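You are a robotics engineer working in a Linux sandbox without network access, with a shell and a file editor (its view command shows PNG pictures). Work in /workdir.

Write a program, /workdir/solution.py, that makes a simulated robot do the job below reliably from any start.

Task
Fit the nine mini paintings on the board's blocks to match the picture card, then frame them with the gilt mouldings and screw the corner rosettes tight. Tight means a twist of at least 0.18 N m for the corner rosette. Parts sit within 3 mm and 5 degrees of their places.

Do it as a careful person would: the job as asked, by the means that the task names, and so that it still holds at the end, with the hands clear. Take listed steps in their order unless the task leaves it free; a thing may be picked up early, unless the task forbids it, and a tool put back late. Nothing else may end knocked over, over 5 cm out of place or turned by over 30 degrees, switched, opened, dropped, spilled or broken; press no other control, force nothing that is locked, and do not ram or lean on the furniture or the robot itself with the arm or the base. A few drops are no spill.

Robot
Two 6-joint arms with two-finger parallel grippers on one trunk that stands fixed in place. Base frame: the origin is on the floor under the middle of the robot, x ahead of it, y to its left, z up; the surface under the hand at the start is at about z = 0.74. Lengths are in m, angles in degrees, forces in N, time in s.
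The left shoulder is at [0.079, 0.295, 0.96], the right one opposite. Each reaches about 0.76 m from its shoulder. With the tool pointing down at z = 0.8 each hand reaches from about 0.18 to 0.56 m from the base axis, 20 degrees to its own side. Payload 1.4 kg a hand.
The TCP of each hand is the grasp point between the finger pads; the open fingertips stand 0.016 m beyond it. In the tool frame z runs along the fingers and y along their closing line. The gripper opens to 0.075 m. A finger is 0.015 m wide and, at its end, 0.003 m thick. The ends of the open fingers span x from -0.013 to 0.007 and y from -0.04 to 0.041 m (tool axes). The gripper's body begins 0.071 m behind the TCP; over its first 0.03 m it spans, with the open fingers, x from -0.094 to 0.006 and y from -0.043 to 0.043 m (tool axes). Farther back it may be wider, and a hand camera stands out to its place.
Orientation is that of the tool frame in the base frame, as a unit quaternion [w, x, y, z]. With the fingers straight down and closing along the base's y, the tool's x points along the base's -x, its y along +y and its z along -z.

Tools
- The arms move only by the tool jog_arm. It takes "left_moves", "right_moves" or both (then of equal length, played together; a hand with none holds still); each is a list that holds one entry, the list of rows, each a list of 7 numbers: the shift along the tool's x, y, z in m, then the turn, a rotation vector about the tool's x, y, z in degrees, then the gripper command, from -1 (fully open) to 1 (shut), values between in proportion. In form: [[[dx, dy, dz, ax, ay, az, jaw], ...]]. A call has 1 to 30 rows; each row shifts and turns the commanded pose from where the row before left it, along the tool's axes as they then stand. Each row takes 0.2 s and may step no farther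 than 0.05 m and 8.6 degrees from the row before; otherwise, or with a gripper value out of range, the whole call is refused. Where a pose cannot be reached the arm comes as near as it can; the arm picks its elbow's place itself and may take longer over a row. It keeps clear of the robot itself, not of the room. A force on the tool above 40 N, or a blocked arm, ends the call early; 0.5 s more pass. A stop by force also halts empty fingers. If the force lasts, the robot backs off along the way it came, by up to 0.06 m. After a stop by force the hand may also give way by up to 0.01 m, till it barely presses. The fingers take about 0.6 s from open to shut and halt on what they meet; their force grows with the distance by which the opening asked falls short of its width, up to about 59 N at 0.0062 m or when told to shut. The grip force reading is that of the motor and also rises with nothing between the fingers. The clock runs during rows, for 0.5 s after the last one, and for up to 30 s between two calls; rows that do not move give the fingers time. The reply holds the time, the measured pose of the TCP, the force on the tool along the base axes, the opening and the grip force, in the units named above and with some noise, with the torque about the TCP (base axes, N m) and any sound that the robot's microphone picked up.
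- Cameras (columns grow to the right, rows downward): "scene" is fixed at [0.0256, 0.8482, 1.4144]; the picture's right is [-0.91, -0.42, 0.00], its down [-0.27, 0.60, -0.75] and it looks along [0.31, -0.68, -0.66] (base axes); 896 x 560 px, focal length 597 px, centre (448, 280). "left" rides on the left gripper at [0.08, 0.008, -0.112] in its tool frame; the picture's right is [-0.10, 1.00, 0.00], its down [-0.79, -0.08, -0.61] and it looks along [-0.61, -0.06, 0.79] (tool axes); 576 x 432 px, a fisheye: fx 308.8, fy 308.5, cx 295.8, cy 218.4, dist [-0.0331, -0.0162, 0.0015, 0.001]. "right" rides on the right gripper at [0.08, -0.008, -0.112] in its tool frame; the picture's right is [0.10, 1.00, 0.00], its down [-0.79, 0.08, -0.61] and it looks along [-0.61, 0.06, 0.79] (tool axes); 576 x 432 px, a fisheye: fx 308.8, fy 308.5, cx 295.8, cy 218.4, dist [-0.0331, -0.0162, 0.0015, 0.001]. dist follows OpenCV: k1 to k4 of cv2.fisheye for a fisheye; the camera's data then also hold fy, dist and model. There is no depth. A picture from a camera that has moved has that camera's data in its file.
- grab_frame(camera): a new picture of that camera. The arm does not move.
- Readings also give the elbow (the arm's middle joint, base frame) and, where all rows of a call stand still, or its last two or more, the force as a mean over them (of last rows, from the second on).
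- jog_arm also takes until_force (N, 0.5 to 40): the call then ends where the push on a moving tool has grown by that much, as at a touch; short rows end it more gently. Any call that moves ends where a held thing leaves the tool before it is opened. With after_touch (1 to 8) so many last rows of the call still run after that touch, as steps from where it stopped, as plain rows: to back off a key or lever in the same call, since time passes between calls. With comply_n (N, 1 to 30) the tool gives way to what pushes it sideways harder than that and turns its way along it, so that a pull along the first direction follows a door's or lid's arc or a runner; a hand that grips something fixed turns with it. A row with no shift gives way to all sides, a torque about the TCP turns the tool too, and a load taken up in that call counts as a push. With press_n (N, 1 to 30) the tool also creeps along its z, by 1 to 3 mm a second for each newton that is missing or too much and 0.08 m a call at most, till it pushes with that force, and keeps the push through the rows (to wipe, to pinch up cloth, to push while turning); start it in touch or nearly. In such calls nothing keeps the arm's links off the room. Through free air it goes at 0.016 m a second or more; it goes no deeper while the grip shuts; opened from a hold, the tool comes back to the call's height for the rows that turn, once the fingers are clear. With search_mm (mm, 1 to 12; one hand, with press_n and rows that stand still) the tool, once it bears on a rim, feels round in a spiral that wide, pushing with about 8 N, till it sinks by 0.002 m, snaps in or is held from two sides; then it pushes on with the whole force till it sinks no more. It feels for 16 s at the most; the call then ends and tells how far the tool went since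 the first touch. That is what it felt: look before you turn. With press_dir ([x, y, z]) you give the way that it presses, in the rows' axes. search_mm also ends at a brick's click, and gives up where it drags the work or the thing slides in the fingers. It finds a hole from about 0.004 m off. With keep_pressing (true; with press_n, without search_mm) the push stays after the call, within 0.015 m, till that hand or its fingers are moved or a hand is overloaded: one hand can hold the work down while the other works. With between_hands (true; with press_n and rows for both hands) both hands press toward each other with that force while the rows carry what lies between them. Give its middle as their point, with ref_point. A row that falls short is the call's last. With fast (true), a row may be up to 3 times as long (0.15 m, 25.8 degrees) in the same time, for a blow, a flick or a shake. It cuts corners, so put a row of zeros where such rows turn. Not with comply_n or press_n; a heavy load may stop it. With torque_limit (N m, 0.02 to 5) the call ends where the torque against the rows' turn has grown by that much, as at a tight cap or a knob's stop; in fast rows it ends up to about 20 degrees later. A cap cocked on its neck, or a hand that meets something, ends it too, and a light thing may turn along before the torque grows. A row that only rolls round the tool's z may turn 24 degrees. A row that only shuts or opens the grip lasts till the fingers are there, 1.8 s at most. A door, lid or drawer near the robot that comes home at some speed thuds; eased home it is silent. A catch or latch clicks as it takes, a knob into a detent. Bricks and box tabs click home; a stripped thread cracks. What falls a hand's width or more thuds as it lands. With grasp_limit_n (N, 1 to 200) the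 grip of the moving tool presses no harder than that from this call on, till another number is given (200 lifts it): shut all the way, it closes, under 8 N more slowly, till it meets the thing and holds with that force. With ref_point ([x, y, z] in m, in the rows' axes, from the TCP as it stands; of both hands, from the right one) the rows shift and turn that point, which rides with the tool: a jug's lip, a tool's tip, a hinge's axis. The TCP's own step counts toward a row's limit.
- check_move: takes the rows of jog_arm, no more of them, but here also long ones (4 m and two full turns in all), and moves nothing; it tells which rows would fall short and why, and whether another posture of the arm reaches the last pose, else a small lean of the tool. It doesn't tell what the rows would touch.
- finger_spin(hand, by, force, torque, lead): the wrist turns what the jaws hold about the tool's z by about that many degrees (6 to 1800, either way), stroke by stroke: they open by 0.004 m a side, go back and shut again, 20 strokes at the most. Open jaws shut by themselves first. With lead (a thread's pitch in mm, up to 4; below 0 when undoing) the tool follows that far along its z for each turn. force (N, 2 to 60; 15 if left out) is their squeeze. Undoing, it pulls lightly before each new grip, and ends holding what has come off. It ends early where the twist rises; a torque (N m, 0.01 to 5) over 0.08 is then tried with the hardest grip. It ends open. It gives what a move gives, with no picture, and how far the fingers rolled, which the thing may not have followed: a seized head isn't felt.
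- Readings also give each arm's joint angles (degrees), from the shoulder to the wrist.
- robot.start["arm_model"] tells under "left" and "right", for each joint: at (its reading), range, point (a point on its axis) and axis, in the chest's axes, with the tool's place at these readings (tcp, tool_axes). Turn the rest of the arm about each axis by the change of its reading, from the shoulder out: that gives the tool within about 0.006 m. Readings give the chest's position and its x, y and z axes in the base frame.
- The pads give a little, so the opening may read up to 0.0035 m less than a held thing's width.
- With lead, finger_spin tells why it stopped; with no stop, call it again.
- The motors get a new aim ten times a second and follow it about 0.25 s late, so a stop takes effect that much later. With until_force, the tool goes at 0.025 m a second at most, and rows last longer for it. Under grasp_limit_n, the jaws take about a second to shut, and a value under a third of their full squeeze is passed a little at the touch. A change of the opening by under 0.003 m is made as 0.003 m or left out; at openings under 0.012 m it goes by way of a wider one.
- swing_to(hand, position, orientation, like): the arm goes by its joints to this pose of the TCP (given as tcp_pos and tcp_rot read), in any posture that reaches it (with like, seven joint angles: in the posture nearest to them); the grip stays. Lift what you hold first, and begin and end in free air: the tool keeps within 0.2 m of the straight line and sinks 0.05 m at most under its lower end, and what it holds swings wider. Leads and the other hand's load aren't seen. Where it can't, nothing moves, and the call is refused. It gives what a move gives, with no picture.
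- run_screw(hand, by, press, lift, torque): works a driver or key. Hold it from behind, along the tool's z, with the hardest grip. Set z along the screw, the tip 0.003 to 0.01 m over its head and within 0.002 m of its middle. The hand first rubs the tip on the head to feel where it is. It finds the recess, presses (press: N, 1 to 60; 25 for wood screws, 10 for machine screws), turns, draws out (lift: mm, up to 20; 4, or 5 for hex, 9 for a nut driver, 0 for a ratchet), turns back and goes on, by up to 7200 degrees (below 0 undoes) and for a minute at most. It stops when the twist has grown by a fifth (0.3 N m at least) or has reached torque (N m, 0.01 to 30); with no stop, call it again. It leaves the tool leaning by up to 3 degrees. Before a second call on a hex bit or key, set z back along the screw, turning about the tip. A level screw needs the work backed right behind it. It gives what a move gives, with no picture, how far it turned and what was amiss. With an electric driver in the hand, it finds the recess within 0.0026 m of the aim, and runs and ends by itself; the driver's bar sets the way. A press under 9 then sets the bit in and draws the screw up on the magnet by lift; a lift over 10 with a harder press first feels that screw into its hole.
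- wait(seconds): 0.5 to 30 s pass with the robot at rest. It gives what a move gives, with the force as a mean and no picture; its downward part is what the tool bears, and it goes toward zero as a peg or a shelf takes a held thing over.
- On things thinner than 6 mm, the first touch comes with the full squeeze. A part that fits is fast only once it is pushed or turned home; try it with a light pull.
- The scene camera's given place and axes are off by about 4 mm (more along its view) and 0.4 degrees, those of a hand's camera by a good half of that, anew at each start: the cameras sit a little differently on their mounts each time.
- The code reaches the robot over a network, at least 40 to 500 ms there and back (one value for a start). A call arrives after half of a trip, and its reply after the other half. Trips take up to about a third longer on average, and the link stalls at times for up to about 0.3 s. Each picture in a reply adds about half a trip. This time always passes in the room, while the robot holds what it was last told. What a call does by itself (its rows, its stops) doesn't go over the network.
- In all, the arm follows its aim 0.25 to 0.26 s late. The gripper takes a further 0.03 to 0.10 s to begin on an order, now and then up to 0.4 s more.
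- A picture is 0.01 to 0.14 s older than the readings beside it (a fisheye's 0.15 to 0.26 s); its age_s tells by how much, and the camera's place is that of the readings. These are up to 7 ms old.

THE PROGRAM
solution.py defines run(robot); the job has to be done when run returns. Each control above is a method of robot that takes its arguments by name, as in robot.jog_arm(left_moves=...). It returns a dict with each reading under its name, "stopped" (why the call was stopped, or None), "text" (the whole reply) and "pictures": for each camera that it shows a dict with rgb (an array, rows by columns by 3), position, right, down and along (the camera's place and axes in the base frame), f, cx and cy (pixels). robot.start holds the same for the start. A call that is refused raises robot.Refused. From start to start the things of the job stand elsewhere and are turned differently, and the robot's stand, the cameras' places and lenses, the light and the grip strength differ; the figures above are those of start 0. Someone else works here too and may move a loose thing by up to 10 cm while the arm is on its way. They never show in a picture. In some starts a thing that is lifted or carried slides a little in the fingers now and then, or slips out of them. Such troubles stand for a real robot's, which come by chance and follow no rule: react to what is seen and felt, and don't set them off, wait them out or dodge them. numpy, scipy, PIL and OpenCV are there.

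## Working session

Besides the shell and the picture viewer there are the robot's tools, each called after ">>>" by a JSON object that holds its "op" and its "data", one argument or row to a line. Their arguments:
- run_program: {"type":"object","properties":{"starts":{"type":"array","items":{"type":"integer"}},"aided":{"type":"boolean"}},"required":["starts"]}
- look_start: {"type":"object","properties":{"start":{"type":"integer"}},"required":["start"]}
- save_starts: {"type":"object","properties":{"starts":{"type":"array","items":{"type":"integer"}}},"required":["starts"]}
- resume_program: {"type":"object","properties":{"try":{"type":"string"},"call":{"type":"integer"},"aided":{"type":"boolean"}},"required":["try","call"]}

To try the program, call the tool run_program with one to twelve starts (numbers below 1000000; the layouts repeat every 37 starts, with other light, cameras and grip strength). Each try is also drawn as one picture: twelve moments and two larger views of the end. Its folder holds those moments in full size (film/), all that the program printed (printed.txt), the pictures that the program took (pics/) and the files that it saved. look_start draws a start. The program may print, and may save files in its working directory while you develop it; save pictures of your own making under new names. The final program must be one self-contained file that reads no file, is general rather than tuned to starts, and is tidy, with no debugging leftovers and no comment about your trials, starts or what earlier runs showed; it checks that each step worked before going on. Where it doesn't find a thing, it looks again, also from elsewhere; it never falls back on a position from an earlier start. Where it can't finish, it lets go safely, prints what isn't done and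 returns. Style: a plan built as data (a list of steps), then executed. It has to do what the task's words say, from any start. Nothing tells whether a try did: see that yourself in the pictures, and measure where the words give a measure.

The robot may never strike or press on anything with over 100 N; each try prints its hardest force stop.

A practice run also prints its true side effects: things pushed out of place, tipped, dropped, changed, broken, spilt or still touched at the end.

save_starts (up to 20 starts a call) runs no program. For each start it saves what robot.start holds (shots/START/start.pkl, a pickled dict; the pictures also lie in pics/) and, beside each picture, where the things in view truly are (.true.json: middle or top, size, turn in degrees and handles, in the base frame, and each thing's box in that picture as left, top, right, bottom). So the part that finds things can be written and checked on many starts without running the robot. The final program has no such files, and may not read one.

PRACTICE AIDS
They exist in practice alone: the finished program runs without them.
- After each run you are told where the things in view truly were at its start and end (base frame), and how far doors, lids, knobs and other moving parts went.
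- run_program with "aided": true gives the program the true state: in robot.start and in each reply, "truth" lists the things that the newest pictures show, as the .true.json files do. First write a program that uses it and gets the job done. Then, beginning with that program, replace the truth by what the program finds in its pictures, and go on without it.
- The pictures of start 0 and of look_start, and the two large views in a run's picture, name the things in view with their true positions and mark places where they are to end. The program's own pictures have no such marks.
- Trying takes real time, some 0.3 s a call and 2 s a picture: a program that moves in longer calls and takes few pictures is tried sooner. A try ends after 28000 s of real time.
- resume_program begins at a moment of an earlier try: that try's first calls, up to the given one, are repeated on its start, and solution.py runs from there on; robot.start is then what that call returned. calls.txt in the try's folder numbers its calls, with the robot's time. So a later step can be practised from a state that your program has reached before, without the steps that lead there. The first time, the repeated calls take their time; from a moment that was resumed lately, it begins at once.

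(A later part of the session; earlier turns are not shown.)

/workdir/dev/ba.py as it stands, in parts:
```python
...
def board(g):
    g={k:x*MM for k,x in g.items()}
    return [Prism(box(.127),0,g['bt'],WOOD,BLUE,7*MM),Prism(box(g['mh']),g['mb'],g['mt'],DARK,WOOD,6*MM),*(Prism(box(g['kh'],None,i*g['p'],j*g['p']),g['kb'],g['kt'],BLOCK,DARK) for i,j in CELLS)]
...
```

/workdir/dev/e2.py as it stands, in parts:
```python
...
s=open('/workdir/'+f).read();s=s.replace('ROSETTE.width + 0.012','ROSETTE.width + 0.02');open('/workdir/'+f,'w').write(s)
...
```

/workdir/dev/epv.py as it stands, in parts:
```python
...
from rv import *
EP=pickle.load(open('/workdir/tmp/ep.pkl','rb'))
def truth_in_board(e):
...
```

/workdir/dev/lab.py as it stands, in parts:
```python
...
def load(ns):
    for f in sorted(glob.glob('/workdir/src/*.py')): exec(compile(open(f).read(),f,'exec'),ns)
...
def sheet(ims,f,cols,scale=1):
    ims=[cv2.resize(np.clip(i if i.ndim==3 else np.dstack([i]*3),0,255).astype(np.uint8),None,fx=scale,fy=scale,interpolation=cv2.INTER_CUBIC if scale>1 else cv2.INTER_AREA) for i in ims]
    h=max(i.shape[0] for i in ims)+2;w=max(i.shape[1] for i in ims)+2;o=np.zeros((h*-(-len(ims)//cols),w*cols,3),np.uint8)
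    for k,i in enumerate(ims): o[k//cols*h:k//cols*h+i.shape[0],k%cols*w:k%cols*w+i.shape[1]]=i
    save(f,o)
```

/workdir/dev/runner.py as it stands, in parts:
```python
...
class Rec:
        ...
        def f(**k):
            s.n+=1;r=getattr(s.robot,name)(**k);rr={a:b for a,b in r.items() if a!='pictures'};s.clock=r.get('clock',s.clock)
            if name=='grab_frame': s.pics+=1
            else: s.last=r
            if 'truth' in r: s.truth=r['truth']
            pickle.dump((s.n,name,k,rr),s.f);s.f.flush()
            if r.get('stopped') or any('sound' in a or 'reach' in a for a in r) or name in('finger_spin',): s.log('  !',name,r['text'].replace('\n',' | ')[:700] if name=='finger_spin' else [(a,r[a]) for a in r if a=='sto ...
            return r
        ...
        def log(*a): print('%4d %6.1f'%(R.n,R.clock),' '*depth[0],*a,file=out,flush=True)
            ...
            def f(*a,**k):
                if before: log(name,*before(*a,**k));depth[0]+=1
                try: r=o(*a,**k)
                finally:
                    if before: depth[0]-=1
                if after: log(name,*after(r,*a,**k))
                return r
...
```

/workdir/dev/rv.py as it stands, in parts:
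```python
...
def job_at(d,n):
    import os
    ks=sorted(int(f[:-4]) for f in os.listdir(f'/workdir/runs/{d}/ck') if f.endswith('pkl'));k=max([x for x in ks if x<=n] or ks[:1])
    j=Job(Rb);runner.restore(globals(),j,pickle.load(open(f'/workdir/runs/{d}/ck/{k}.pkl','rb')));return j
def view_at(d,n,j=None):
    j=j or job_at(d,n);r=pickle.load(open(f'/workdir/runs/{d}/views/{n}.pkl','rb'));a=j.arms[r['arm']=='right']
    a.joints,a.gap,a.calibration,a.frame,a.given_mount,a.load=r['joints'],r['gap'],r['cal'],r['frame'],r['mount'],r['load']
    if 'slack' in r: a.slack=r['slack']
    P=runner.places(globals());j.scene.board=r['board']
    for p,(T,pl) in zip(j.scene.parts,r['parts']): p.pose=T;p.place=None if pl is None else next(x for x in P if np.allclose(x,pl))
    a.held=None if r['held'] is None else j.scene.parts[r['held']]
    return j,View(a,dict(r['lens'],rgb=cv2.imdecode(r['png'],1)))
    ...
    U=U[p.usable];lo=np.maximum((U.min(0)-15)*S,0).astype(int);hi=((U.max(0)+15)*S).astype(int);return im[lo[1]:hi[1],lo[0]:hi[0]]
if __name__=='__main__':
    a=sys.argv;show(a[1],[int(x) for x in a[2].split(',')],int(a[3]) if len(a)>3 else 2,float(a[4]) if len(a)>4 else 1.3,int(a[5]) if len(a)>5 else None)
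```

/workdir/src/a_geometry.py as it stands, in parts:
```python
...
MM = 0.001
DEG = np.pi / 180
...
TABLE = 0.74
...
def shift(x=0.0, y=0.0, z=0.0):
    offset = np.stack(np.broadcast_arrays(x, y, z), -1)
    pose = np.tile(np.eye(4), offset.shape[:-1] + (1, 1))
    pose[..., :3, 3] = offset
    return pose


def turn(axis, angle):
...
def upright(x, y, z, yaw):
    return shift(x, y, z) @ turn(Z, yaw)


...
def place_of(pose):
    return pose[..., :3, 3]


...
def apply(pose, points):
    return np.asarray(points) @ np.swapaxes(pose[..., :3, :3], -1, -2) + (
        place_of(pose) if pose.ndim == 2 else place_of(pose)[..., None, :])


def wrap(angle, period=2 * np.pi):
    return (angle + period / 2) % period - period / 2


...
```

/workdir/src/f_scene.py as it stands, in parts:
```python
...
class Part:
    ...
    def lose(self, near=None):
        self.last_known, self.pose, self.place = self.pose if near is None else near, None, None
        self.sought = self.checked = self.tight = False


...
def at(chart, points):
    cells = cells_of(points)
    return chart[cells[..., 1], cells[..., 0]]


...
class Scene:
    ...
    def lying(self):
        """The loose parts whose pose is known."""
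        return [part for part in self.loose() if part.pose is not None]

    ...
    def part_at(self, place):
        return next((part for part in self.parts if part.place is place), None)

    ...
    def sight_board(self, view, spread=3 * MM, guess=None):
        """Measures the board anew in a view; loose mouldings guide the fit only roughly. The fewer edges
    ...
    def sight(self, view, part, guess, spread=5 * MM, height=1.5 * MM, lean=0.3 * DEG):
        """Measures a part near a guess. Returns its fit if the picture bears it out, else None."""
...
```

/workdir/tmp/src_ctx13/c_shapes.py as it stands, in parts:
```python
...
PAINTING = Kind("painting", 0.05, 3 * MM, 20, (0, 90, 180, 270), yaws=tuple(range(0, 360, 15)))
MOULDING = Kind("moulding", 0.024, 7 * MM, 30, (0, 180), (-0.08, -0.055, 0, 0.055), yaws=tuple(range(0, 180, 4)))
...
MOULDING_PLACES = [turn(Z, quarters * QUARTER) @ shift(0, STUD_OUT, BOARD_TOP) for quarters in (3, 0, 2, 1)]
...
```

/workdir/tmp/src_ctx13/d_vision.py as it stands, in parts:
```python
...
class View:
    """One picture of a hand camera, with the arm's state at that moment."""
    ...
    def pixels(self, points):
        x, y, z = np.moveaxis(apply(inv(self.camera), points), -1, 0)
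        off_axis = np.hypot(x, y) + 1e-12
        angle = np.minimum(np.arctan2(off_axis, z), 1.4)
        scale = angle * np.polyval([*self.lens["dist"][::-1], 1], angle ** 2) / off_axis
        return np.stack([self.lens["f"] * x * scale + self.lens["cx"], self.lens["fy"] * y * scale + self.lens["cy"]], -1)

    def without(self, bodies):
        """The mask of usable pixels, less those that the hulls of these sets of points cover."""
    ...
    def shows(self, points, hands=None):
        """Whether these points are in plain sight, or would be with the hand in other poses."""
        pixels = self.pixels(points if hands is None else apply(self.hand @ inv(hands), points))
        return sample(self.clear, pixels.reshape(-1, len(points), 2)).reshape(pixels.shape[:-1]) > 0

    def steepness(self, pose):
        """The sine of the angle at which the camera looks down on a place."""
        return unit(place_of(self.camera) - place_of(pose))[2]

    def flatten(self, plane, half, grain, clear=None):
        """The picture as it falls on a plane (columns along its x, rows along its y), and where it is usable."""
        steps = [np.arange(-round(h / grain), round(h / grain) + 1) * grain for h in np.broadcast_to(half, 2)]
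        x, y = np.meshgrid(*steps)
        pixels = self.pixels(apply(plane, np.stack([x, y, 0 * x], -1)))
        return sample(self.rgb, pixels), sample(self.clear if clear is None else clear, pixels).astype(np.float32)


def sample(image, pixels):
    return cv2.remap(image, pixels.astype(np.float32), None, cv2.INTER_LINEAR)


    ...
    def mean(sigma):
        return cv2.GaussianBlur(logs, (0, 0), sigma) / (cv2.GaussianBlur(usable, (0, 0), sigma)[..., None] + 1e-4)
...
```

View /workdir/tmp/a.png

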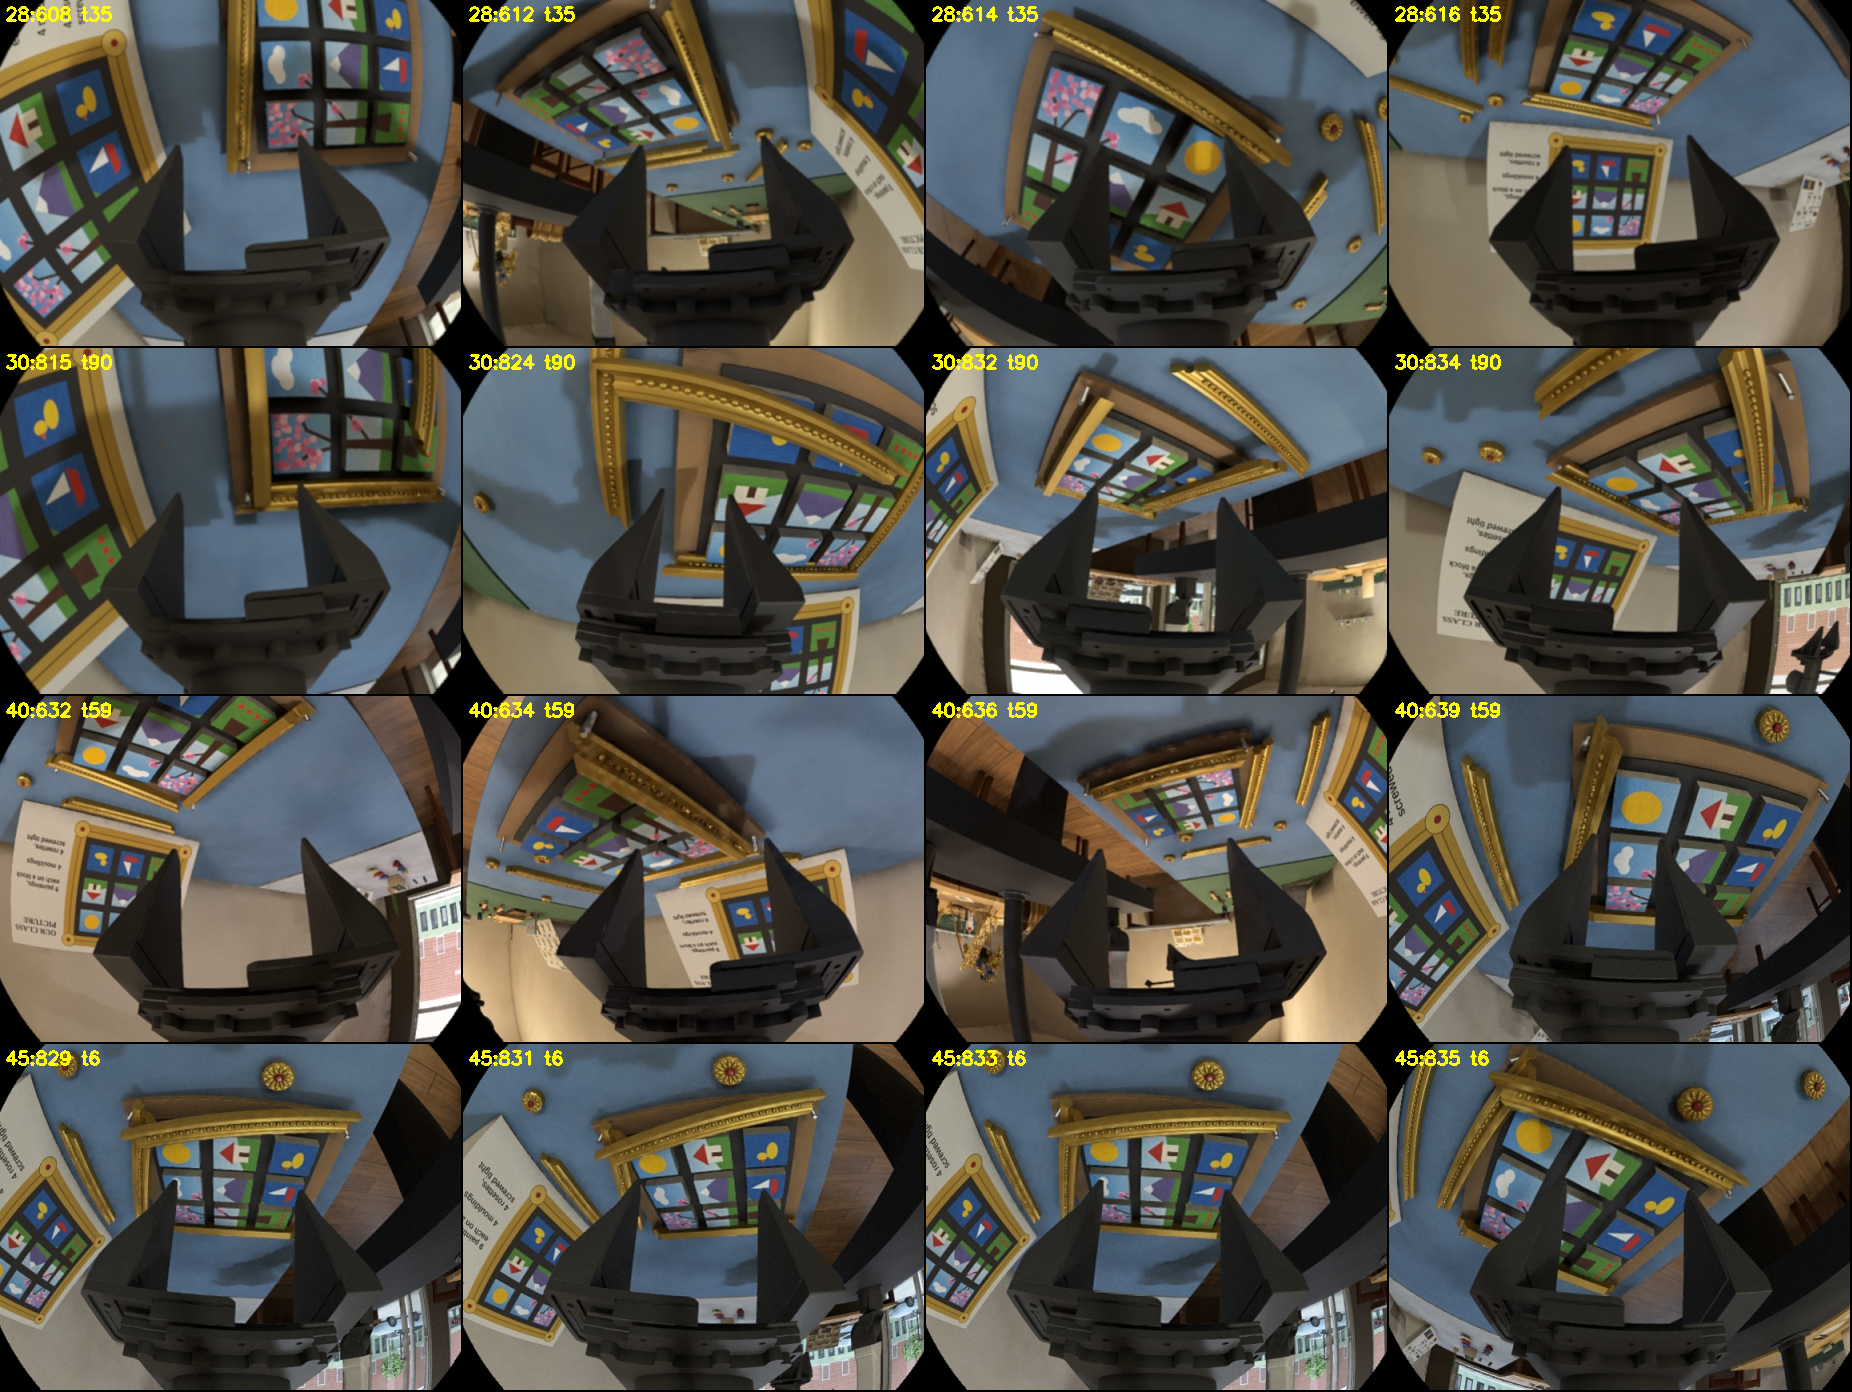

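```bash
cd /workdir/dev; cp -r ../src ../tmp/src_ctx14; cat > t_gold.py <<'E'
import sys,os,glob
from rv import *
rng=np.random.default_rng(0)
def lg(v,P):
    ok=v.shows(P);c=np.log(sample(v.rgb,v.pixels(P)[None])[0][ok]+8);return np.c_[c[:,0]-c[:,1],c[:,1]-c[:,2],c[:,1]]
for d in sorted(glob.glob('/workdir/runs/0[45]*'))[-34:]:
    run=os.path.basename(d)
    if not os.path.exists(d+'/views'): continue
    ns=sorted(int(f[:-4]) for f in os.listdir(d+'/views'));acc={a:dict(g=[],w=[],b=[]) for a in('left','right')}
    for n in rng.choice(ns[35:220],25):
        try: j,v=view_at(run,n)
        except Exception as e: continue
        S=j.scene;A=acc[v.arm.name]
        for p in S.parts:
            if p.kind is MOULDING and p.pose is not None and v.steepness(p.pose)>.5: A['g'].append(lg(v,apply(p.pose,np.c_[rng.uniform(-.09,.09,40),rng.uniform(-.007,.007,40),[.012]*40])))
        if v.steepness(S.board)>.5 and not v.arm.held:
            for pl in MOULDING_PLACES:
                if not S.part_at(pl): A['w'].append(lg(v,apply(S.board@pl,np.c_[rng.uniform(-.09,.09,40),rng.uniform(-.002,.006,40),[0]*40])))
        A['b'].append(lg(v,apply(S.board,np.c_[rng.uniform(-.2,.2,40),rng.choice([-.16,.16],40),[0]*40])))
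    for a,A in acc.items():
        try:
            g,w,b=[np.vstack(A[k]) for k in 'gwb'];f=lambda x:' '.join('%.2f'%y for y in x)
            print(run[4:].replace('start',''),a[0],'gold RG',f(np.percentile(g[:,0],[15,50,85])),'GB',f(np.percentile(g[:,1],[15,50,85])),'| wood RG',f(np.percentile(w[:,0],[50])),'GB',f(np.percentile(w[:,1],[50,85])),'| blue',f(np.median(b,0)[:2]))
        except Exception: pass
E
python t_gold.py
```

```text
43 l gold RG 0.25 0.29 0.32 GB 0.66 0.76 0.85 | wood RG 0.30 GB 0.37 0.44 | blue -0.10 -0.11
54 l gold RG 0.28 0.32 0.37 GB 0.76 0.87 0.99 | wood RG 0.31 GB 0.41 0.43 | blue -0.11 -0.09
54 r gold RG 0.19 0.27 0.33 GB 0.65 0.80 0.99 | wood RG 0.25 GB 0.41 0.43 | blue -0.11 -0.01
55 l gold RG 0.27 0.30 0.35 GB 0.78 0.85 0.98 | wood RG 0.26 GB 0.38 0.46 | blue -0.14 -0.12
64 l gold RG 0.29 0.33 0.38 GB 0.81 0.92 1.11 | wood RG 0.30 GB 0.45 0.51 | blue -0.11 -0.06
64 r gold RG 0.30 0.34 0.38 GB 0.80 0.93 1.06 | wood RG 0.29 GB 0.41 0.49 | blue -0.10 -0.05
34 l gold RG 0.28 0.32 0.38 GB 0.77 0.89 1.07 | wood RG 0.29 GB 0.42 0.48 | blue -0.10 -0.07
34 r gold RG 0.23 0.29 0.34 GB 0.75 0.89 1.04 | wood RG 0.25 GB 0.39 0.41 | blue -0.12 -0.04
3701 l gold RG 0.28 0.32 0.36 GB 0.77 0.87 1.01 | wood RG 0.28 GB 0.39 0.47 | blue -0.10 -0.07
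3702 l gold RG 0.28 0.32 0.39 GB 0.81 0.93 1.16 | wood RG 0.29 GB 0.44 0.51 | blue -0.12 -0.06
3709 l gold RG 0.29 0.34 0.39 GB 0.73 0.94 1.10 | wood RG 0.32 GB 0.47 0.51 | blue -0.08 -0.01
3709 r gold RG 0.29 0.33 0.39 GB 0.76 0.93 1.13 | wood RG 0.30 GB 0.43 0.45 | blue -0.11 -0.06
3712 r gold RG 0.26 0.30 0.34 GB 0.80 0.92 1.01 | wood RG 0.25 GB 0.42 0.47 | blue -0.14 -0.06
3720 l gold RG 0.21 0.26 0.30 GB 0.66 0.75 0.84 | wood RG 0.24 GB 0.33 0.38 | blue -0.17 -0.16
3720 r gold RG 0.19 0.24 0.30 GB 0.60 0.74 0.87 | wood RG 0.21 GB 0.31 0.34 | blue -0.15 -0.16
3732 l gold RG 0.23 0.27 0.33 GB 0.76 0.86 1.04 | wood RG 0.27 GB 0.44 0.55 | blue -0.12 -0.05
43 l gold RG 0.28 0.31 0.36 GB 0.72 0.81 0.94 | wood RG 0.32 GB 0.38 0.45 | blue -0.11 -0.13
43 r gold RG 0.28 0.33 0.37 GB 0.77 0.87 1.00 | wood RG -0.02 GB -0.08 -0.02 | blue -0.12 -0.11
3700 l gold RG 0.25 0.28 0.34 GB 0.75 0.85 1.06 | wood RG 0.26 GB 0.39 0.41 | blue -0.12 -0.08
3703 l gold RG 0.25 0.28 0.33 GB 0.74 0.84 0.99 | wood RG 0.27 GB 0.38 0.40 | blue -0.15 -0.11
3704 l gold RG 0.27 0.28 0.31 GB 0.76 0.80 0.85 | wood RG 0.29 GB 0.42 0.48 | blue -0.10 -0.05
3704 r gold RG 0.29 0.34 0.38 GB 0.83 0.96 1.12 | wood RG 0.27 GB 0.41 0.50 | blue -0.12 -0.07
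3705 l gold RG 0.31 0.36 0.43 GB 0.74 0.86 1.06 | wood RG 0.34 GB 0.42 0.50 | blue -0.06 -0.07
3707 l gold RG 0.26 0.31 0.35 GB 0.71 0.81 0.94 | wood RG 0.32 GB 0.43 0.47 | blue -0.12 -0.10
3707 r gold RG 0.31 0.35 0.39 GB 0.82 0.96 1.09 | wood RG 0.30 GB 0.42 0.45 | blue -0.08 -0.07
3708 l gold RG 0.23 0.26 0.30 GB 0.73 0.83 0.95 | wood RG 0.23 GB 0.35 0.43 | blue -0.19 -0.14
3708 r gold RG 0.26 0.29 0.32 GB 0.74 0.84 0.92 | wood RG 0.25 GB 0.37 0.40 | blue -0.13 -0.06
3710 l gold RG 0.28 0.31 0.35 GB 0.86 0.92 1.05 | wood RG 0.26 GB 0.42 0.44 | blue -0.14 -0.06
3710 r gold RG 0.28 0.33 0.36 GB 0.86 0.99 1.12 | wood RG 0.27 GB 0.43 0.50 | blue -0.15 -0.07
3711 l gold RG 0.31 0.35 0.38 GB 0.77 0.86 0.97 | wood RG 0.34 GB 0.42 0.45 | blue -0.09 -0.08
3711 r gold RG 0.25 0.29 0.33 GB 0.75 0.91 1.02 | wood RG 0.25 GB 0.42 0.44 | blue -0.13 -0.07
3722 l gold RG 0.25 0.30 0.34 GB 0.80 0.89 1.07 | wood RG 0.28 GB 0.45 0.50 | blue -0.15 -0.07
3722 r gold RG -0.06 0.30 0.35 GB 0.04 0.88 1.03 | wood RG 0.27 GB 0.44 0.50 | blue -0.10 -0.02
3723 l gold RG 0.25 0.30 0.35 GB 0.71 0.87 1.01 | wood RG 0.27 GB 0.41 0.46 | blue -0.13 -0.06
43 l gold RG 0.28 0.32 0.39 GB 0.72 0.80 0.99 | wood RG 0.30 GB 0.38 0.46 | blue -0.12 -0.13
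43 r gold RG 0.25 0.31 0.35 GB 0.72 0.83 0.96 | wood RG 0.24 GB 0.34 0.36 | blue -0.10 -0.11
3713 l gold RG 0.23 0.30 0.36 GB 0.72 0.88 1.06 | wood RG 0.28 GB 0.44 0.54 | blue -0.10 -0.04
3713 r gold RG 0.21 0.30 0.34 GB 0.70 0.91 1.05 | wood RG 0.26 GB 0.45 0.68 | blue -0.13 -0.05
3714 l gold RG 0.30 0.33 0.39 GB 0.77 0.86 1.03 | wood RG 0.30 GB 0.39 0.49 | blue -0.10 -0.10
3714 r gold RG 0.27 0.31 0.33 GB 0.80 0.89 0.97 | wood RG 0.28 GB 0.42 0.44 | blue 0.07 0.13
3715 l gold RG 0.21 0.23 0.26 GB 0.70 0.76 0.84 | wood RG 0.23 GB 0.35 0.44 | blue -0.19 -0.15
3715 r gold RG 0.22 0.27 0.31 GB 0.69 0.80 0.98 | wood RG 0.24 GB 0.36 0.43 | blue -0.11 -0.05
3716 l gold RG 0.27 0.31 0.36 GB 0.77 0.88 0.99 | wood RG 0.29 GB 0.44 0.52 | blue -0.10 -0.06
3717 l gold RG 0.24 0.30 0.34 GB 0.67 0.79 0.92 | wood RG 0.29 GB 0.40 0.62 | blue -0.12 -0.12
3717 r gold RG 0.18 0.24 0.27 GB 0.61 0.81 0.92 | wood RG 0.21 GB 0.35 0.69 | blue -0.21 -0.17
3718 l gold RG 0.30 0.32 0.34 GB 0.77 0.80 0.86 | wood RG 0.31 GB 0.36 0.42 | blue -0.11 -0.15
3718 r gold RG 0.22 0.27 0.31 GB 0.69 0.82 0.95 | wood RG 0.24 GB 0.37 0.39 | blue -0.15 -0.13
3719 l gold RG 0.14 0.22 0.27 GB 0.50 0.74 0.88 | wood RG 0.26 GB 0.43 0.48 | blue -0.13 -0.05
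3719 r gold RG 0.25 0.29 0.33 GB 0.74 0.88 0.99 | wood RG 0.29 GB 0.44 0.46 | blue -0.12 -0.06
3721 l gold RG 0.24 0.28 0.31 GB 0.72 0.82 0.96 | wood RG 0.28 GB 0.40 0.49 | blue -0.08 -0.02
3721 r gold RG 0.28 0.32 0.36 GB 0.79 0.90 1.09 | wood RG 0.27 GB 0.41 0.44 | blue -0.13 -0.10
3724 l gold RG 0.26 0.31 0.37 GB 0.70 0.87 1.00 | wood RG 0.27 GB 0.38 0.71 | blue -0.14 -0.15
3724 r gold RG 0.28 0.32 0.37 GB 0.77 0.89 1.03 | wood RG 0.27 GB 0.37 0.86 | blue -0.14 -0.12
3725 l gold RG 0.20 0.25 0.29 GB 0.67 0.78 0.93 | wood RG 0.23 GB 0.34 0.43 | blue -0.18 -0.16
3725 r gold RG 0.30 0.33 0.35 GB 0.72 0.81 0.93 | wood RG 0.28 GB 0.32 0.38 | blue -0.09 -0.12
3726 l gold RG 0.23 0.27 0.30 GB 0.71 0.85 0.95 | wood RG 0.26 GB 0.41 0.50 | blue -0.15 -0.09
3726 r gold RG -0.13 0.25 0.33 GB -0.09 0.75 0.94 | wood RG 0.26 GB 0.41 0.62 | blue -0.12 -0.09
```

```bash
cd /workdir/dev; sed -n 26,109p ../src/a_geometry.py; grep -n "CARD_SHEET" ../src/*.py; cat lab.py | head -40
```

```text
class Setback(Exception):
    """Something did not go as planned; the step may be tried again."""


# ---------------------------------------------------------------------------------------- poses

def shift(x=0.0, y=0.0, z=0.0):
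    offset = np.stack(np.broadcast_arrays(x, y, z), -1)
    pose = np.tile(np.eye(4), offset.shape[:-1] + (1, 1))
    pose[..., :3, 3] = offset
    return pose


def turn(axis, angle):
    pose = np.tile(np.eye(4), np.shape(angle) + (1, 1))
    i, j = (axis + 1) % 3, (axis + 2) % 3
    pose[..., i, i] = pose[..., j, j] = np.cos(angle)
    pose[..., j, i] = np.sin(angle)
    pose[..., i, j] = -np.sin(angle)
    return pose


def upright(x, y, z, yaw):
    return shift(x, y, z) @ turn(Z, yaw)


def stance(x, y, z, heading, tilt):
    """A hand's pose: its heading, and its tilt back toward its camera, in degrees."""
    return upright(x, y, z, np.multiply(heading, DEG)) @ turn(Y, np.multiply(tilt, -DEG))


def motion(step):
    """The pose that a shift and a rotation vector (six numbers) stand for."""
    pose = shift(*step[:3])
    pose[:3, :3] = Rotation.from_rotvec(step[3:]).as_matrix()
    return pose


def step_of(pose):
    """The inverse of motion."""
    return np.concatenate([pose[..., :3, 3], Rotation.from_matrix(pose[..., :3, :3]).as_rotvec()], -1)


def place_of(pose):
    return pose[..., :3, 3]


def yaw_of(pose):
    return np.arctan2(pose[..., 1, 0], pose[..., 0, 0])


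def lean_of(pose):
    return np.arccos(np.clip(pose[..., 2, 2], -1, 1))


def levelled(pose):
    return upright(*place_of(pose), yaw_of(pose))


def miss(pose, place):
    """How far a pose is from a place: sideways and upward, and by which angle."""
    step = step_of(inv(place) @ pose)
    return norm(step[:2]), step[2], norm(step[3:])


def apply(pose, points):
    return np.asarray(points) @ np.swapaxes(pose[..., :3, :3], -1, -2) + (
        place_of(pose) if pose.ndim == 2 else place_of(pose)[..., None, :])


def wrap(angle, period=2 * np.pi):
    return (angle + period / 2) % period - period / 2


def unit(vectors):
    return vectors / (norm(vectors, axis=-1, keepdims=True) + 1e-12)


def rigid(axes, place):
    """The pose with the given place whose axes come nearest to the given columns."""
    left, _, right = np.linalg.svd(axes)
    pose = shift(*place)
    pose[:3, :3] = left @ right
    return pose
../src/c_shapes.py:82:CARD_SHEET = np.c_[box(0.215, 0.154, 0.06), np.zeros(4)]
"""dev helpers: load src modules into one namespace, record and replay logs"""
import glob,os,pickle,time,sys,json
import numpy as np, cv2
np.set_printoptions(precision=2,suppress=True,linewidth=190)
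def source(): return '\n\n'.join(open(f).read() for f in sorted(glob.glob('/workdir/src/*.py')))
def load(ns):
    for f in sorted(glob.glob('/workdir/src/*.py')): exec(compile(open(f).read(),f,'exec'),ns)
class Rec:
    def __init__(s,robot):
        s.robot=robot;s.start=robot.start;s.Refused=robot.Refused;s.log=[('start',{},robot.start,0)];s.last=robot.start;s.t0=time.time();s.truth=robot.start.get('truth')
    def __getattr__(s,name):
        if name.startswith('__'): raise AttributeError(name)
        def f(**k):
            t=time.time();r=getattr(s.robot,name)(**k);rr=dict(r)
            if 'pictures' in r: rr['pictures']={c:dict(p,rgb=None,png=cv2.imencode('.png',p['rgb'])[1]) for c,p in r['pictures'].items()}
            s.log.append((name,k,rr,time.time()-t))
            if 'left_tcp_pos' in r: s.last=r
            if 'truth' in r and name=='grab_frame': s.truth=r['truth']
            return r
        return f
    def save(s): pickle.dump(s.log,open('log.pkl','wb'))
def readlog(d):
    L=pickle.load(open(f'/workdir/runs/{d}/log.pkl' if '/' not in d else d,'rb'))
    for e in L:
        for p in e[2].get('pictures',{}).values():
            if p['rgb'] is None: p['rgb']=cv2.imdecode(p['png'],1)
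    return L
def save(f,im): cv2.imwrite(f,np.ascontiguousarray(np.clip(im,0,255).astype(np.uint8)[...,::-1] if im.ndim==3 else np.clip(im,0,255).astype(np.uint8)))
def sheet(ims,f,cols,scale=1):
    ims=[cv2.resize(np.clip(i if i.ndim==3 else np.dstack([i]*3),0,255).astype(np.uint8),None,fx=scale,fy=scale,interpolation=cv2.INTER_CUBIC if scale>1 else cv2.INTER_AREA) for i in ims]
    h=max(i.shape[0] for i in ims)+2;w=max(i.shape[1] for i in ims)+2;o=np.zeros((h*-(-len(ims)//cols),w*cols,3),np.uint8)
    for k,i in enumerate(ims): o[k//cols*h:k//cols*h+i.shape[0],k%cols*w:k%cols*w+i.shape[1]]=i
    save(f,o)
```

```bash
cd /workdir/dev; cat > t_gilt.py <<'E'
import sys,os
from rv import *
EP=pickle.load(open('/workdir/tmp/ep.pkl','rb'))
BAR=np.array(list(product(np.linspace(-.1,.1,7),(-.0095,0,.0095),(-.0045,.0045))))
def gilt_seen(self,view):
    red,green,blue=np.moveaxis(np.log(view.rgb+8),-1,0)
    gilt=np.clip(np.minimum(green-blue-.58,.22-abs(red-green-.32))/.08,-1,1)
    known=[p.hull for p in self.parts if p.pose is not None and p.kind is not PAINTING]
    return cv2.GaussianBlur(gilt*view.without(known),(0,0),1),view,self.board
def search_gilt(self,seen,near,random,dbg=False):
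    relief=self.relief()
    def poses_of(s):
        x,y,z,yaw,pitch,roll=s.T;return upright(x,y,z,yaw)@turn(Y,pitch)@turn(X,roll)
    def evid(steps,pts):
        points=apply(poses_of(steps),pts)
        e=np.array([sample(chart,view.pixels(apply(board@inv(self.board),points))) for chart,view,board in seen])
        return e,points
    def worth(steps,pts):
        e,points=evid(steps,pts)
        return e.mean(2).sum(0)-len(seen)*(points[...,Z]<TABLE+at(relief,points)-3*MM).mean(1)
    steps=random.uniform((-.16,-.16,.006,0,0,0),(.16,.16,.045,np.pi,0,np.pi),(20000,6))+(*place_of(near)[:2],TABLE,0,0,0)
    pts=BAR[::6]*(1,0,0)
    for scale in (1,1,.7,.5,.35,.25,.15,.1):
        best=steps[np.argsort(-worth(steps,pts))[:40]];pts=BAR
        steps=np.vstack([best,best.repeat(25,0)+scale*random.normal(size=(1000,6))*(8*MM,8*MM,4*MM,3*DEG,3*DEG,30*DEG)])
    e,_=evid(best[:1],BAR)
    return poses_of(best[:1])[0],best[0],worth(best[:1],BAR)[0],e[:,0]
if __name__=='__main__':
  K=int(sys.argv[2]);ims=[]
  for i in ([int(x) for x in sys.argv[1].split(',')] if sys.argv[1]!='all' else [i for i,e in enumerate(EP) if e['kind']=='moulding' and len(e['ns'])>=K and e['t']['centre'][2]>.7]):
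    e=EP[i];seen=[];j=job_at(e['run'],e['ns'][0]);c=np.array(e['t']['centre']);t0=time.time()
    for n in e['ns'][:K]:
        j=job_at(e['run'],n);j,v=view_at(e['run'],n,j);S=j.scene
        for p in S.parts:
            if p.kind is MOULDING and p.pose is not None and p.place is None and norm((place_of(p.pose)-c)[:2])<.05: p.lose()
        if v.shows(place_of(S.board)[None]).all() and v.steepness(S.board)>.5: S.sight_board(v,6*MM)
        seen.append(gilt_seen(S,v))
    t0=time.time();T,st,w,ev=search_gilt(S,seen,shift(*c+(.04,-.03,0)),np.random.default_rng(0))
    b=np.array(e['b']['centre']);d=(place_of(T)-place_of(S.board))-(c-(b[0],b[1],.74));d=turn(Z,-e['t']['yaw']*DEG)[:3,:3]@d
    print(i,'tilt',e['t']['tilt'],'d',np.round(d/MM).astype(int),'dyaw %.0f pitch %.0f roll %.0f'%(wrap(st[3]-e['t']['yaw']*DEG,np.pi)/DEG,st[4]/DEG,wrap(st[5],np.pi)/DEG),'w %.2f'%w,np.round(ev.mean(1),1),np.round((ev<-.3).mean(1),1).max(),'%.1fs'%(time.time()-t0))
    if len(sys.argv)>3:
        for chart,v,board in seen:
            im=v.lens['rgb'].copy()
            for u in v.pixels(apply(board@inv(S.board)@T,BAR)): cv2.circle(im,tuple(np.round(u).astype(int)),1,(0,255,0),-1)
            ims+=[im,(chart*127+128)]
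  if ims: sheet(ims,'/workdir/tmp/a.png',4,.8)
E
python t_gilt.py all 4
```

```text
3 tilt 9 d [  58 -160   15] dyaw 4 pitch -1 roll 40 w 3.44 [0.9 0.6 1.  1. ] 0.0 0.2s
5 tilt 7 d [ 98 -78  28] dyaw 22 pitch 5 roll 37 w 2.00 [0. 1. 0. 1.] 0.0 0.1s
6 tilt 6 d [165  63   6] dyaw 48 pitch 16 roll -89 w 2.31 [0.7 0.1 0.8 0.8] 0.2 0.1s
7 tilt 6 d [-1  0  0] dyaw 1 pitch -6 roll -40 w 2.33 [0.1 1.  0.8 0.7] 0.0 0.2s
8 tilt 8 d [-88 121  -5] dyaw 82 pitch 0 roll -77 w 3.13 [0.8 0.9 0.9 0.5] 0.0 0.1s
9 tilt 108 d [ 5  0 -1] dyaw -0 pitch 0 roll -75 w 3.14 [0.8 0.9 0.9 0.5] 0.0 0.1s
10 tilt 13 d [-9  5 19] dyaw -7 pitch 14 roll 71 w 0.91 [0.9 0.  0.  0. ] 0.0 0.1s
14 tilt 172 d [ 9  1 -1] dyaw -1 pitch 6 roll 57 w 3.47 [0.7 0.9 0.9 0.9] 0.0 0.1s
21 tilt 179 d [  4  42 -10] dyaw 11 pitch 1 roll 88 w 2.74 [0.6 0.8 0.4 0.9] 0.1 0.1s
28 tilt 35 d [ 6 -2 -1] dyaw 1 pitch 2 roll 52 w 3.41 [0.8 0.9 1.  0.7] 0.1 0.1s
29 tilt 0 d [-10   0   2] dyaw 1 pitch -1 roll 83 w 3.07 [0.7 0.8 0.9 0.7] 0.0 0.1s
30 tilt 90 d [  77 -130    8] dyaw 6 pitch 1 roll 35 w 2.88 [0.8 0.4 0.9 0.8] 0.0 0.1s
31 tilt 90 d [  72 -130    6] dyaw 5 pitch -0 roll 33 w 1.95 [1. 0. 0. 1.] 0.0 0.2s
32 tilt 11 d [-1  1 -1] dyaw -0 pitch -9 roll 57 w 2.14 [0.8 0.  0.4 0.8] 0.0 0.1s
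33 tilt 16 d [4 0 0] dyaw 0 pitch -11 roll 83 w 2.59 [0.6 0.6 0.8 0.7] 0.0 0.1s
34 tilt 180 d [177 -83  28] dyaw 5 pitch 1 roll 38 w 2.58 [0.8 0.6 0.7 0.4] 0.1 0.2s
36 tilt 180 d [-102  146   23] dyaw 5 pitch -2 roll 38 w 1.43 [0.6 0.9 0.  0. ] 0.0 0.1s
37 tilt 180 d [-98 158  19] dyaw -1 pitch 1 roll 39 w 3.09 [0.5 0.9 1.  0.7] 0.0 0.1s
39 tilt 32 d [ 0 -3  1] dyaw -0 pitch 4 roll 46 w 3.41 [0.7 0.9 1.  0.8] 0.0 0.1s
40 tilt 59 d [4 1 1] dyaw -0 pitch 0 roll -45 w 2.75 [0.9 1.  0.6 0.3] 0.0 0.1s
41 tilt 9 d [ 103 -139   14] dyaw 11 pitch -1 roll 36 w 3.12 [0.9 0.7 0.7 0.9] 0.0 0.1s
43 tilt 9 d [ 110 -123   18] dyaw 11 pitch 2 roll 33 w 2.34 [0.1 1.  0.3 1. ] 0.0 0.1s
45 tilt 6 d [132  65   5] dyaw 63 pitch 16 roll 80 w 2.52 [0.8 0.2 0.7 0.8] 0.1 0.1s
46 tilt 9 d [  88 -118   23] dyaw 6 pitch 5 roll 37 w 2.57 [1.  0.6 1.  0. ] 0.0 0.1s
47 tilt 9 d [ 119 -129   14] dyaw 11 pitch -1 roll 34 w 2.40 [0.4 0.3 0.8 0.9] 0.0 0.1s
48 tilt 16 d [-8 -1 -2] dyaw -1 pitch -5 roll 37 w 3.30 [1.  0.8 0.6 1. ] 0.0 0.1s
49 tilt 48 d [-43  24  13] dyaw -17 pitch -6 roll 66 w 3.30 [1.  0.8 0.5 1. ] 0.0 0.1s
50 tilt 8 d [150  76 -13] dyaw 62 pitch 5 roll -90 w 2.94 [0.8 0.6 0.9 0.6] 0.0 0.1s
51 tilt 6 d [1 1 1] dyaw -2 pitch -7 roll -71 w 3.43 [0.6 1.  1.  0.9] 0.0 0.2s
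52 tilt 13 d [60 53 18] dyaw -83 pitch -6 roll -57 w 3.44 [0.6 1.  1.  0.9] 0.0 0.1s
61 tilt 28 d [0 0 1] dyaw 0 pitch 3 roll 44 w 3.52 [0.7 1.  0.9 0.9] 0.0 0.1s
62 tilt 10 d [ 1 -1 -1] dyaw 0 pitch -9 roll -64 w 3.52 [1.  0.9 0.8 0.8] 0.0 0.1s
63 tilt 90 d [-109   97   -1] dyaw -81 pitch -3 roll -33 w 2.15 [0.1 0.1 1.  1. ] 0.0 0.1s
64 tilt 8 d [13  2 -2] dyaw 1 pitch -5 roll -47 w 3.03 [0.1 1.  1.  1. ] 0.0 0.1s
65 tilt 15 d [26  0  5] dyaw -1 pitch -9 roll 25 w 2.35 [0.6 0.7 0.2 0.8] 0.0 0.1s
66 tilt 24 d [160  60   5] dyaw 68 pitch 2 roll 44 w 1.97 [0.5 0.  0.5 0.9] 0.1 0.1s
70 tilt 81 d [ 3 -1 -1] dyaw 0 pitch -2 roll -89 w 3.36 [0.9 0.8 0.8 0.9] 0.0 0.1s
71 tilt 81 d [-1 -3  0] dyaw 2 pitch -3 roll 70 w 2.24 [0.5 0.7 0.5 0.7] 0.0 0.1s
72 tilt 90 d [ 2  0 -1] dyaw 0 pitch -1 roll -80 w 1.63 [0.4 0.6 0.7 0. ] 0.1 0.1s
74 tilt 104 d [  5 -14  -9] dyaw 5 pitch -6 roll 57 w 2.39 [0.3 0.9 0.2 0.9] 0.0 0.1s
75 tilt 100 d [ 5  0 -1] dyaw -0 pitch 1 roll -79 w 2.75 [1.  0.9 0.1 0.7] 0.0 0.1s
77 tilt 8 d [-4 -1 -1] dyaw 2 pitch -5 roll 46 w 3.63 [1.  0.9 1.  0.7] 0.0 0.1s
78 tilt 8 d [ 1  1 -2] dyaw 0 pitch 4 roll 82 w 2.98 [0.7 0.9 0.7 0.6] 0.0 0.2s
79 tilt 38 d [-77  51  16] dyaw 47 pitch 5 roll 71 w 2.99 [0.7 1.  0.7 0.6] 0.0 0.1s
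82 tilt 9 d [ -2 -16  -5] dyaw 11 pitch 1 roll -18 w 0.23 [0.2 0.  0.  0. ] 0.0 0.1s
83 tilt 21 d [ 49 142 -27] dyaw -73 pitch 1 roll -16 w 0.23 [0.2 0.  0.  0. ] 0.0 0.1s
```

```bash
cd /workdir/dev; sed -i 's/    relief=self.relief()/    relief=np.maximum(self.relief(),widened(self.card_relief,0.02))/' t_gilt.py; python t_gilt.py all 4 | awk '{print}' | cut -c1-110
```

```text
3 tilt 9 d [1 1 0] dyaw -1 pitch 1 roll 50 w 3.44 [0.7 0.9 1.  0.9] 0.0 0.1s
5 tilt 7 d [ 83 -71  38] dyaw 23 pitch 5 roll 43 w 2.00 [0. 1. 0. 1.] 0.0 0.1s
6 tilt 6 d [165  63   6] dyaw 48 pitch 16 roll -89 w 2.31 [0.7 0.1 0.8 0.8] 0.2 0.1s
7 tilt 6 d [-1  0  0] dyaw 1 pitch -6 roll -40 w 2.33 [0.1 1.  0.8 0.7] 0.0 0.1s
8 tilt 8 d [-88 121  -5] dyaw 82 pitch 0 roll -77 w 3.13 [0.8 0.9 0.9 0.5] 0.0 0.2s
9 tilt 108 d [ 5  0 -1] dyaw -0 pitch 0 roll -75 w 3.14 [0.8 0.9 0.9 0.5] 0.0 0.2s
10 tilt 13 d [-9  5 19] dyaw -7 pitch 14 roll 71 w 0.91 [0.9 0.  0.  0. ] 0.0 0.1s
14 tilt 172 d [3 1 0] dyaw -1 pitch 7 roll 57 w 3.43 [0.7 1.  0.9 0.9] 0.0 0.1s
21 tilt 179 d [  4  42 -10] dyaw 11 pitch 1 roll 88 w 2.74 [0.6 0.8 0.4 0.9] 0.1 0.1s
28 tilt 35 d [ 7 -1  0] dyaw 1 pitch 2 roll 59 w 3.41 [0.8 0.9 1.  0.7] 0.1 0.2s
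29 tilt 0 d [-10   0   2] dyaw 1 pitch -1 roll 83 w 3.07 [0.7 0.8 0.9 0.7] 0.0 0.1s
30 tilt 90 d [ 0 -4  5] dyaw -0 pitch 0 roll 38 w 1.45 [0.3 0.5 0.  0.7] 0.3 0.1s
31 tilt 90 d [  75 -115   17] dyaw 5 pitch -0 roll 36 w 1.51 [1.  0.  0.  0.5] 0.1 0.1s
32 tilt 11 d [-1  1 -1] dyaw -0 pitch -9 roll 57 w 2.14 [0.8 0.  0.4 0.8] 0.0 0.1s
33 tilt 16 d [4 0 0] dyaw 0 pitch -11 roll 83 w 2.59 [0.6 0.6 0.8 0.7] 0.0 0.1s
34 tilt 180 d [-6  1  2] dyaw 0 pitch 0 roll 22 w 1.52 [0.4 0.3 0.  0.8] 0.0 0.1s
36 tilt 180 d [-103  135   30] dyaw 4 pitch 2 roll 44 w 1.26 [0.5 0.8 0.  0. ] 0.0 0.1s
37 tilt 180 d [-84 143  28] dyaw -2 pitch 0 roll 34 w 2.36 [0.  0.8 0.9 0.6] 0.3 0.2s
39 tilt 32 d [ 2 -4  0] dyaw 1 pitch 2 roll 50 w 3.41 [0.7 0.9 1.  0.8] 0.0 0.1s
40 tilt 59 d [4 1 1] dyaw -0 pitch 0 roll -45 w 2.75 [0.9 1.  0.6 0.3] 0.0 0.1s
41 tilt 9 d [ 89 107  11] dyaw -79 pitch -1 roll 49 w 2.42 [0.6 0.8 0.7 0.3] 0.1 0.2s
43 tilt 9 d [103 127   2] dyaw -68 pitch 4 roll -30 w 2.29 [0.7 0.5 0.7 0.5] 0.0 0.1s
45 tilt 6 d [132  65   5] dyaw 63 pitch 16 roll 80 w 2.52 [0.8 0.2 0.7 0.8] 0.1 0.1s
46 tilt 9 d [  70 -105   36] dyaw 6 pitch 5 roll 40 w 2.51 [1.  0.5 1.  0. ] 0.0 0.1s
47 tilt 9 d [62 94 21] dyaw 85 pitch -7 roll 62 w 1.84 [0.  0.  0.9 0.9] 0.0 0.1s
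48 tilt 16 d [-5 -1 -4] dyaw -0 pitch -5 roll 41 w 3.30 [1.  0.8 0.5 1. ] 0.0 0.1s
49 tilt 48 d [-43  24  13] dyaw -17 pitch -6 roll 66 w 3.30 [1.  0.8 0.5 1. ] 0.0 0.1s
50 tilt 8 d [150  76 -13] dyaw 62 pitch 5 roll -90 w 2.94 [0.8 0.6 0.9 0.6] 0.0 0.1s
51 tilt 6 d [-5  0  1] dyaw 0 pitch -5 roll -57 w 3.43 [0.6 1.  1.  0.9] 0.0 0.2s
52 tilt 13 d [62 47 17] dyaw -85 pitch -7 roll -70 w 3.44 [0.6 1.  1.  0.9] 0.0 0.2s
61 tilt 28 d [1 1 1] dyaw -1 pitch 3 roll 49 w 3.49 [0.7 1.  0.9 0.9] 0.0 0.1s
62 tilt 10 d [ 1 -1 -1] dyaw 0 pitch -9 roll -64 w 3.52 [1.  0.9 0.8 0.8] 0.0 0.1s
63 tilt 90 d [-110   99    1] dyaw -79 pitch -2 roll -56 w 2.14 [0.1 0.1 1.  1. ] 0.0 0.1s
64 tilt 8 d [13  2 -2] dyaw 1 pitch -5 roll -47 w 3.03 [0.1 1.  1.  1. ] 0.0 0.1s
65 tilt 15 d [26  0  5] dyaw -1 pitch -9 roll 25 w 2.35 [0.6 0.7 0.2 0.8] 0.0 0.1s
66 tilt 24 d [160  60   5] dyaw 68 pitch 2 roll 44 w 1.97 [0.5 0.  0.5 0.9] 0.1 0.1s
70 tilt 81 d [-1 -2 -1] dyaw -0 pitch -1 roll 87 w 3.38 [0.9 0.9 0.8 0.9] 0.0 0.1s
71 tilt 81 d [ 0 -4  0] dyaw 2 pitch -3 roll 69 w 2.24 [0.5 0.7 0.5 0.7] 0.0 0.1s
72 tilt 90 d [ 2  0 -1] dyaw 0 pitch -1 roll -80 w 1.63 [0.4 0.6 0.7 0. ] 0.1 0.1s
74 tilt 104 d [  5 -15 -11] dyaw 5 pitch -5 roll 54 w 2.37 [0.3 0.9 0.3 0.9] 0.0 0.1s
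75 tilt 100 d [ 5  0 -1] dyaw 0 pitch 1 roll -78 w 2.74 [0.9 0.9 0.1 0.7] 0.0 0.1s
77 tilt 8 d [-4 -1 -1] dyaw 2 pitch -5 roll 46 w 3.63 [1.  0.9 1.  0.7] 0.0 0.1s
78 tilt 8 d [ 1  1 -2] dyaw 0 pitch 4 roll 82 w 2.98 [0.7 0.9 0.7 0.6] 0.0 0.1s
79 tilt 38 d [-77  51  16] dyaw 47 pitch 5 roll 71 w 2.99 [0.7 1.  0.7 0.6] 0.0 0.1s
82 tilt 9 d [ -2 -16  -5] dyaw 11 pitch 1 roll -18 w 0.23 [0.2 0.  0.  0. ] 0.0 0.1s
83 tilt 21 d [ 49 142 -27] dyaw -73 pitch 1 roll -16 w 0.23 [0.2 0.  0.  0. ] 0.0 0.1s
```

```bash
cd /workdir/dev; cat > t_back.py <<'E'
import sys,os,glob
from rv import *
EP=pickle.load(open('/workdir/tmp/ep.pkl','rb'))
def tex(v,T):
    rgb,ok=v.flatten(T@shift(z=.012),(.095,.0075),1*MM)
    cols=ok.min(0)>0
    if cols.sum()<30: return None
    L=np.log(rgb[:,cols].sum(-1)+24)
    prof=L.mean(1)
    across=np.std(prof-np.polyval(np.polyfit(np.arange(len(prof)),prof,1),np.arange(len(prof))))
    hp=L-cv2.blur(L,(9,1));along=np.sqrt(np.median(hp**2,1)).max()
    return across,along,np.median(L.std(0)),norm(place_of(v.camera)-place_of(T)),v.steepness(T),cv2.resize(rgb,None,fx=2,fy=2)
down=[];up=[];ims=[]
for i in (14,15,16,17,18,19,34,35,36,37):
    e=EP[i];c=np.array(e['t']['centre'])
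    for n in e['ns'][:10]:
        j,v=view_at(e['run'],n);S=j.scene
        for p in S.parts:
            if p.kind is MOULDING and p.pose is not None and norm((place_of(p.pose)-c)[:2])<.04:
                f=S.sight(v,p,p.pose,4*MM,2*MM,1*DEG)
                r=f and tex(v,f.pose)
                if r: down.append(r[:5]);ims.append(r[5]);print(i,n,np.round(r[:5],3))
rng=np.random.default_rng(0)
for d in sorted(glob.glob('/workdir/runs/05*'))[:26]:
    run=os.path.basename(d)
    if not os.path.exists(d+'/views'): continue
    ns=sorted(int(f[:-4]) for f in os.listdir(d+'/views'));j0=job_at(run,0)
    for n in list(ns[:32:2])+list(rng.choice(ns[32:120],8)):
        j,v=view_at(run,n) if n>ns[31] else (None,None)
        if j is None:
            r=pickle.load(open(f'/workdir/runs/{run}/views/{n}.pkl','rb'));j=job_at(run,0);a=j.arms[r['arm']=='right'];a.joints,a.gap=r['joints'],r['gap'];v=View(a,dict(r['lens'],rgb=cv2.imdecode(r['png'],1)))
        S=j.scene
        for p in S.lying():
            if p.kind is MOULDING and v.shows(p.hull).mean()>.5:
                f=S.sight(v,p,p.pose,4*MM,2*MM,1*DEG);r=f and tex(v,f.pose)
                if r: up.append(r)
up.sort(key=lambda r:r[2]);U=np.array([r[:5] for r in up]);print(len(U));print(np.round(np.percentile(U,[0,1,5,50],axis=0),3));print(np.round(U[:12],3))
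sheet(ims[:24]+[r[5] for r in up[:24]]+[r[5] for r in up[-12:]],'/workdir/tmp/a.png',4)
E
python t_back.py
```

```text
14 1907 [0.  0.  0.  0.2 0.8]
14 1911 [0.  0.  0.  0.2 0.7]
15 1932 [0.  0.  0.  0.2 0.7]
15 1937 [0.  0.  0.  0.2 0.6]
16 2002 [0.  0.  0.  0.2 0.6]
16 2006 [0.  0.  0.  0.2 0.6]
17 2064 [0.  0.  0.  0.2 1. ]
17 2067 [0.  0.  0.  0.1 1. ]
18 2085 [0.  0.  0.  0.2 0.7]
18 2088 [0.  0.  0.  0.2 0.7]
19 2125 [0.  0.  0.  0.2 0.6]
19 2127 [0.  0.  0.  0.2 0.6]
34 452 [0.  0.  0.  0.4 0.3]
34 491 [0.  0.  0.  0.4 0.4]
34 494 [0.  0.  0.  0.5 0.5]
34 537 [0.  0.  0.  0.4 0.5]
34 539 [0.  0.  0.  0.3 0.7]
35 607 [0.  0.  0.1 0.2 0.6]
35 610 [0.  0.  0.  0.2 0.6]
36 654 [0.  0.  0.  0.3 0.8]
37 745 [0.  0.  0.  0.3 0.8]
37 760 [0.  0.  0.  0.3 0.6]
37 768 [0.  0.  0.  0.4 0.6]
625
[[0.  0.  0.  0.2 0.1]
 [0.  0.  0.  0.2 0.2]
 [0.  0.  0.  0.3 0.3]
 [0.1 0.1 0.1 0.4 0.6]]
[[0.  0.  0.  0.7 0.5]
 [0.  0.  0.  0.6 0.3]
 [0.  0.  0.  0.6 0.3]
 [0.  0.  0.  0.7 0.4]
 [0.  0.  0.  0.5 0.3]
 [0.  0.  0.  0.6 0.3]
 [0.  0.  0.  0.7 0.3]
 [0.  0.  0.  0.4 0.3]
 [0.  0.  0.  0.6 0.3]
 [0.  0.  0.  0.5 0.3]
 [0.  0.  0.  0.6 0.4]
 [0.  0.  0.  0.5 0.5]]
```

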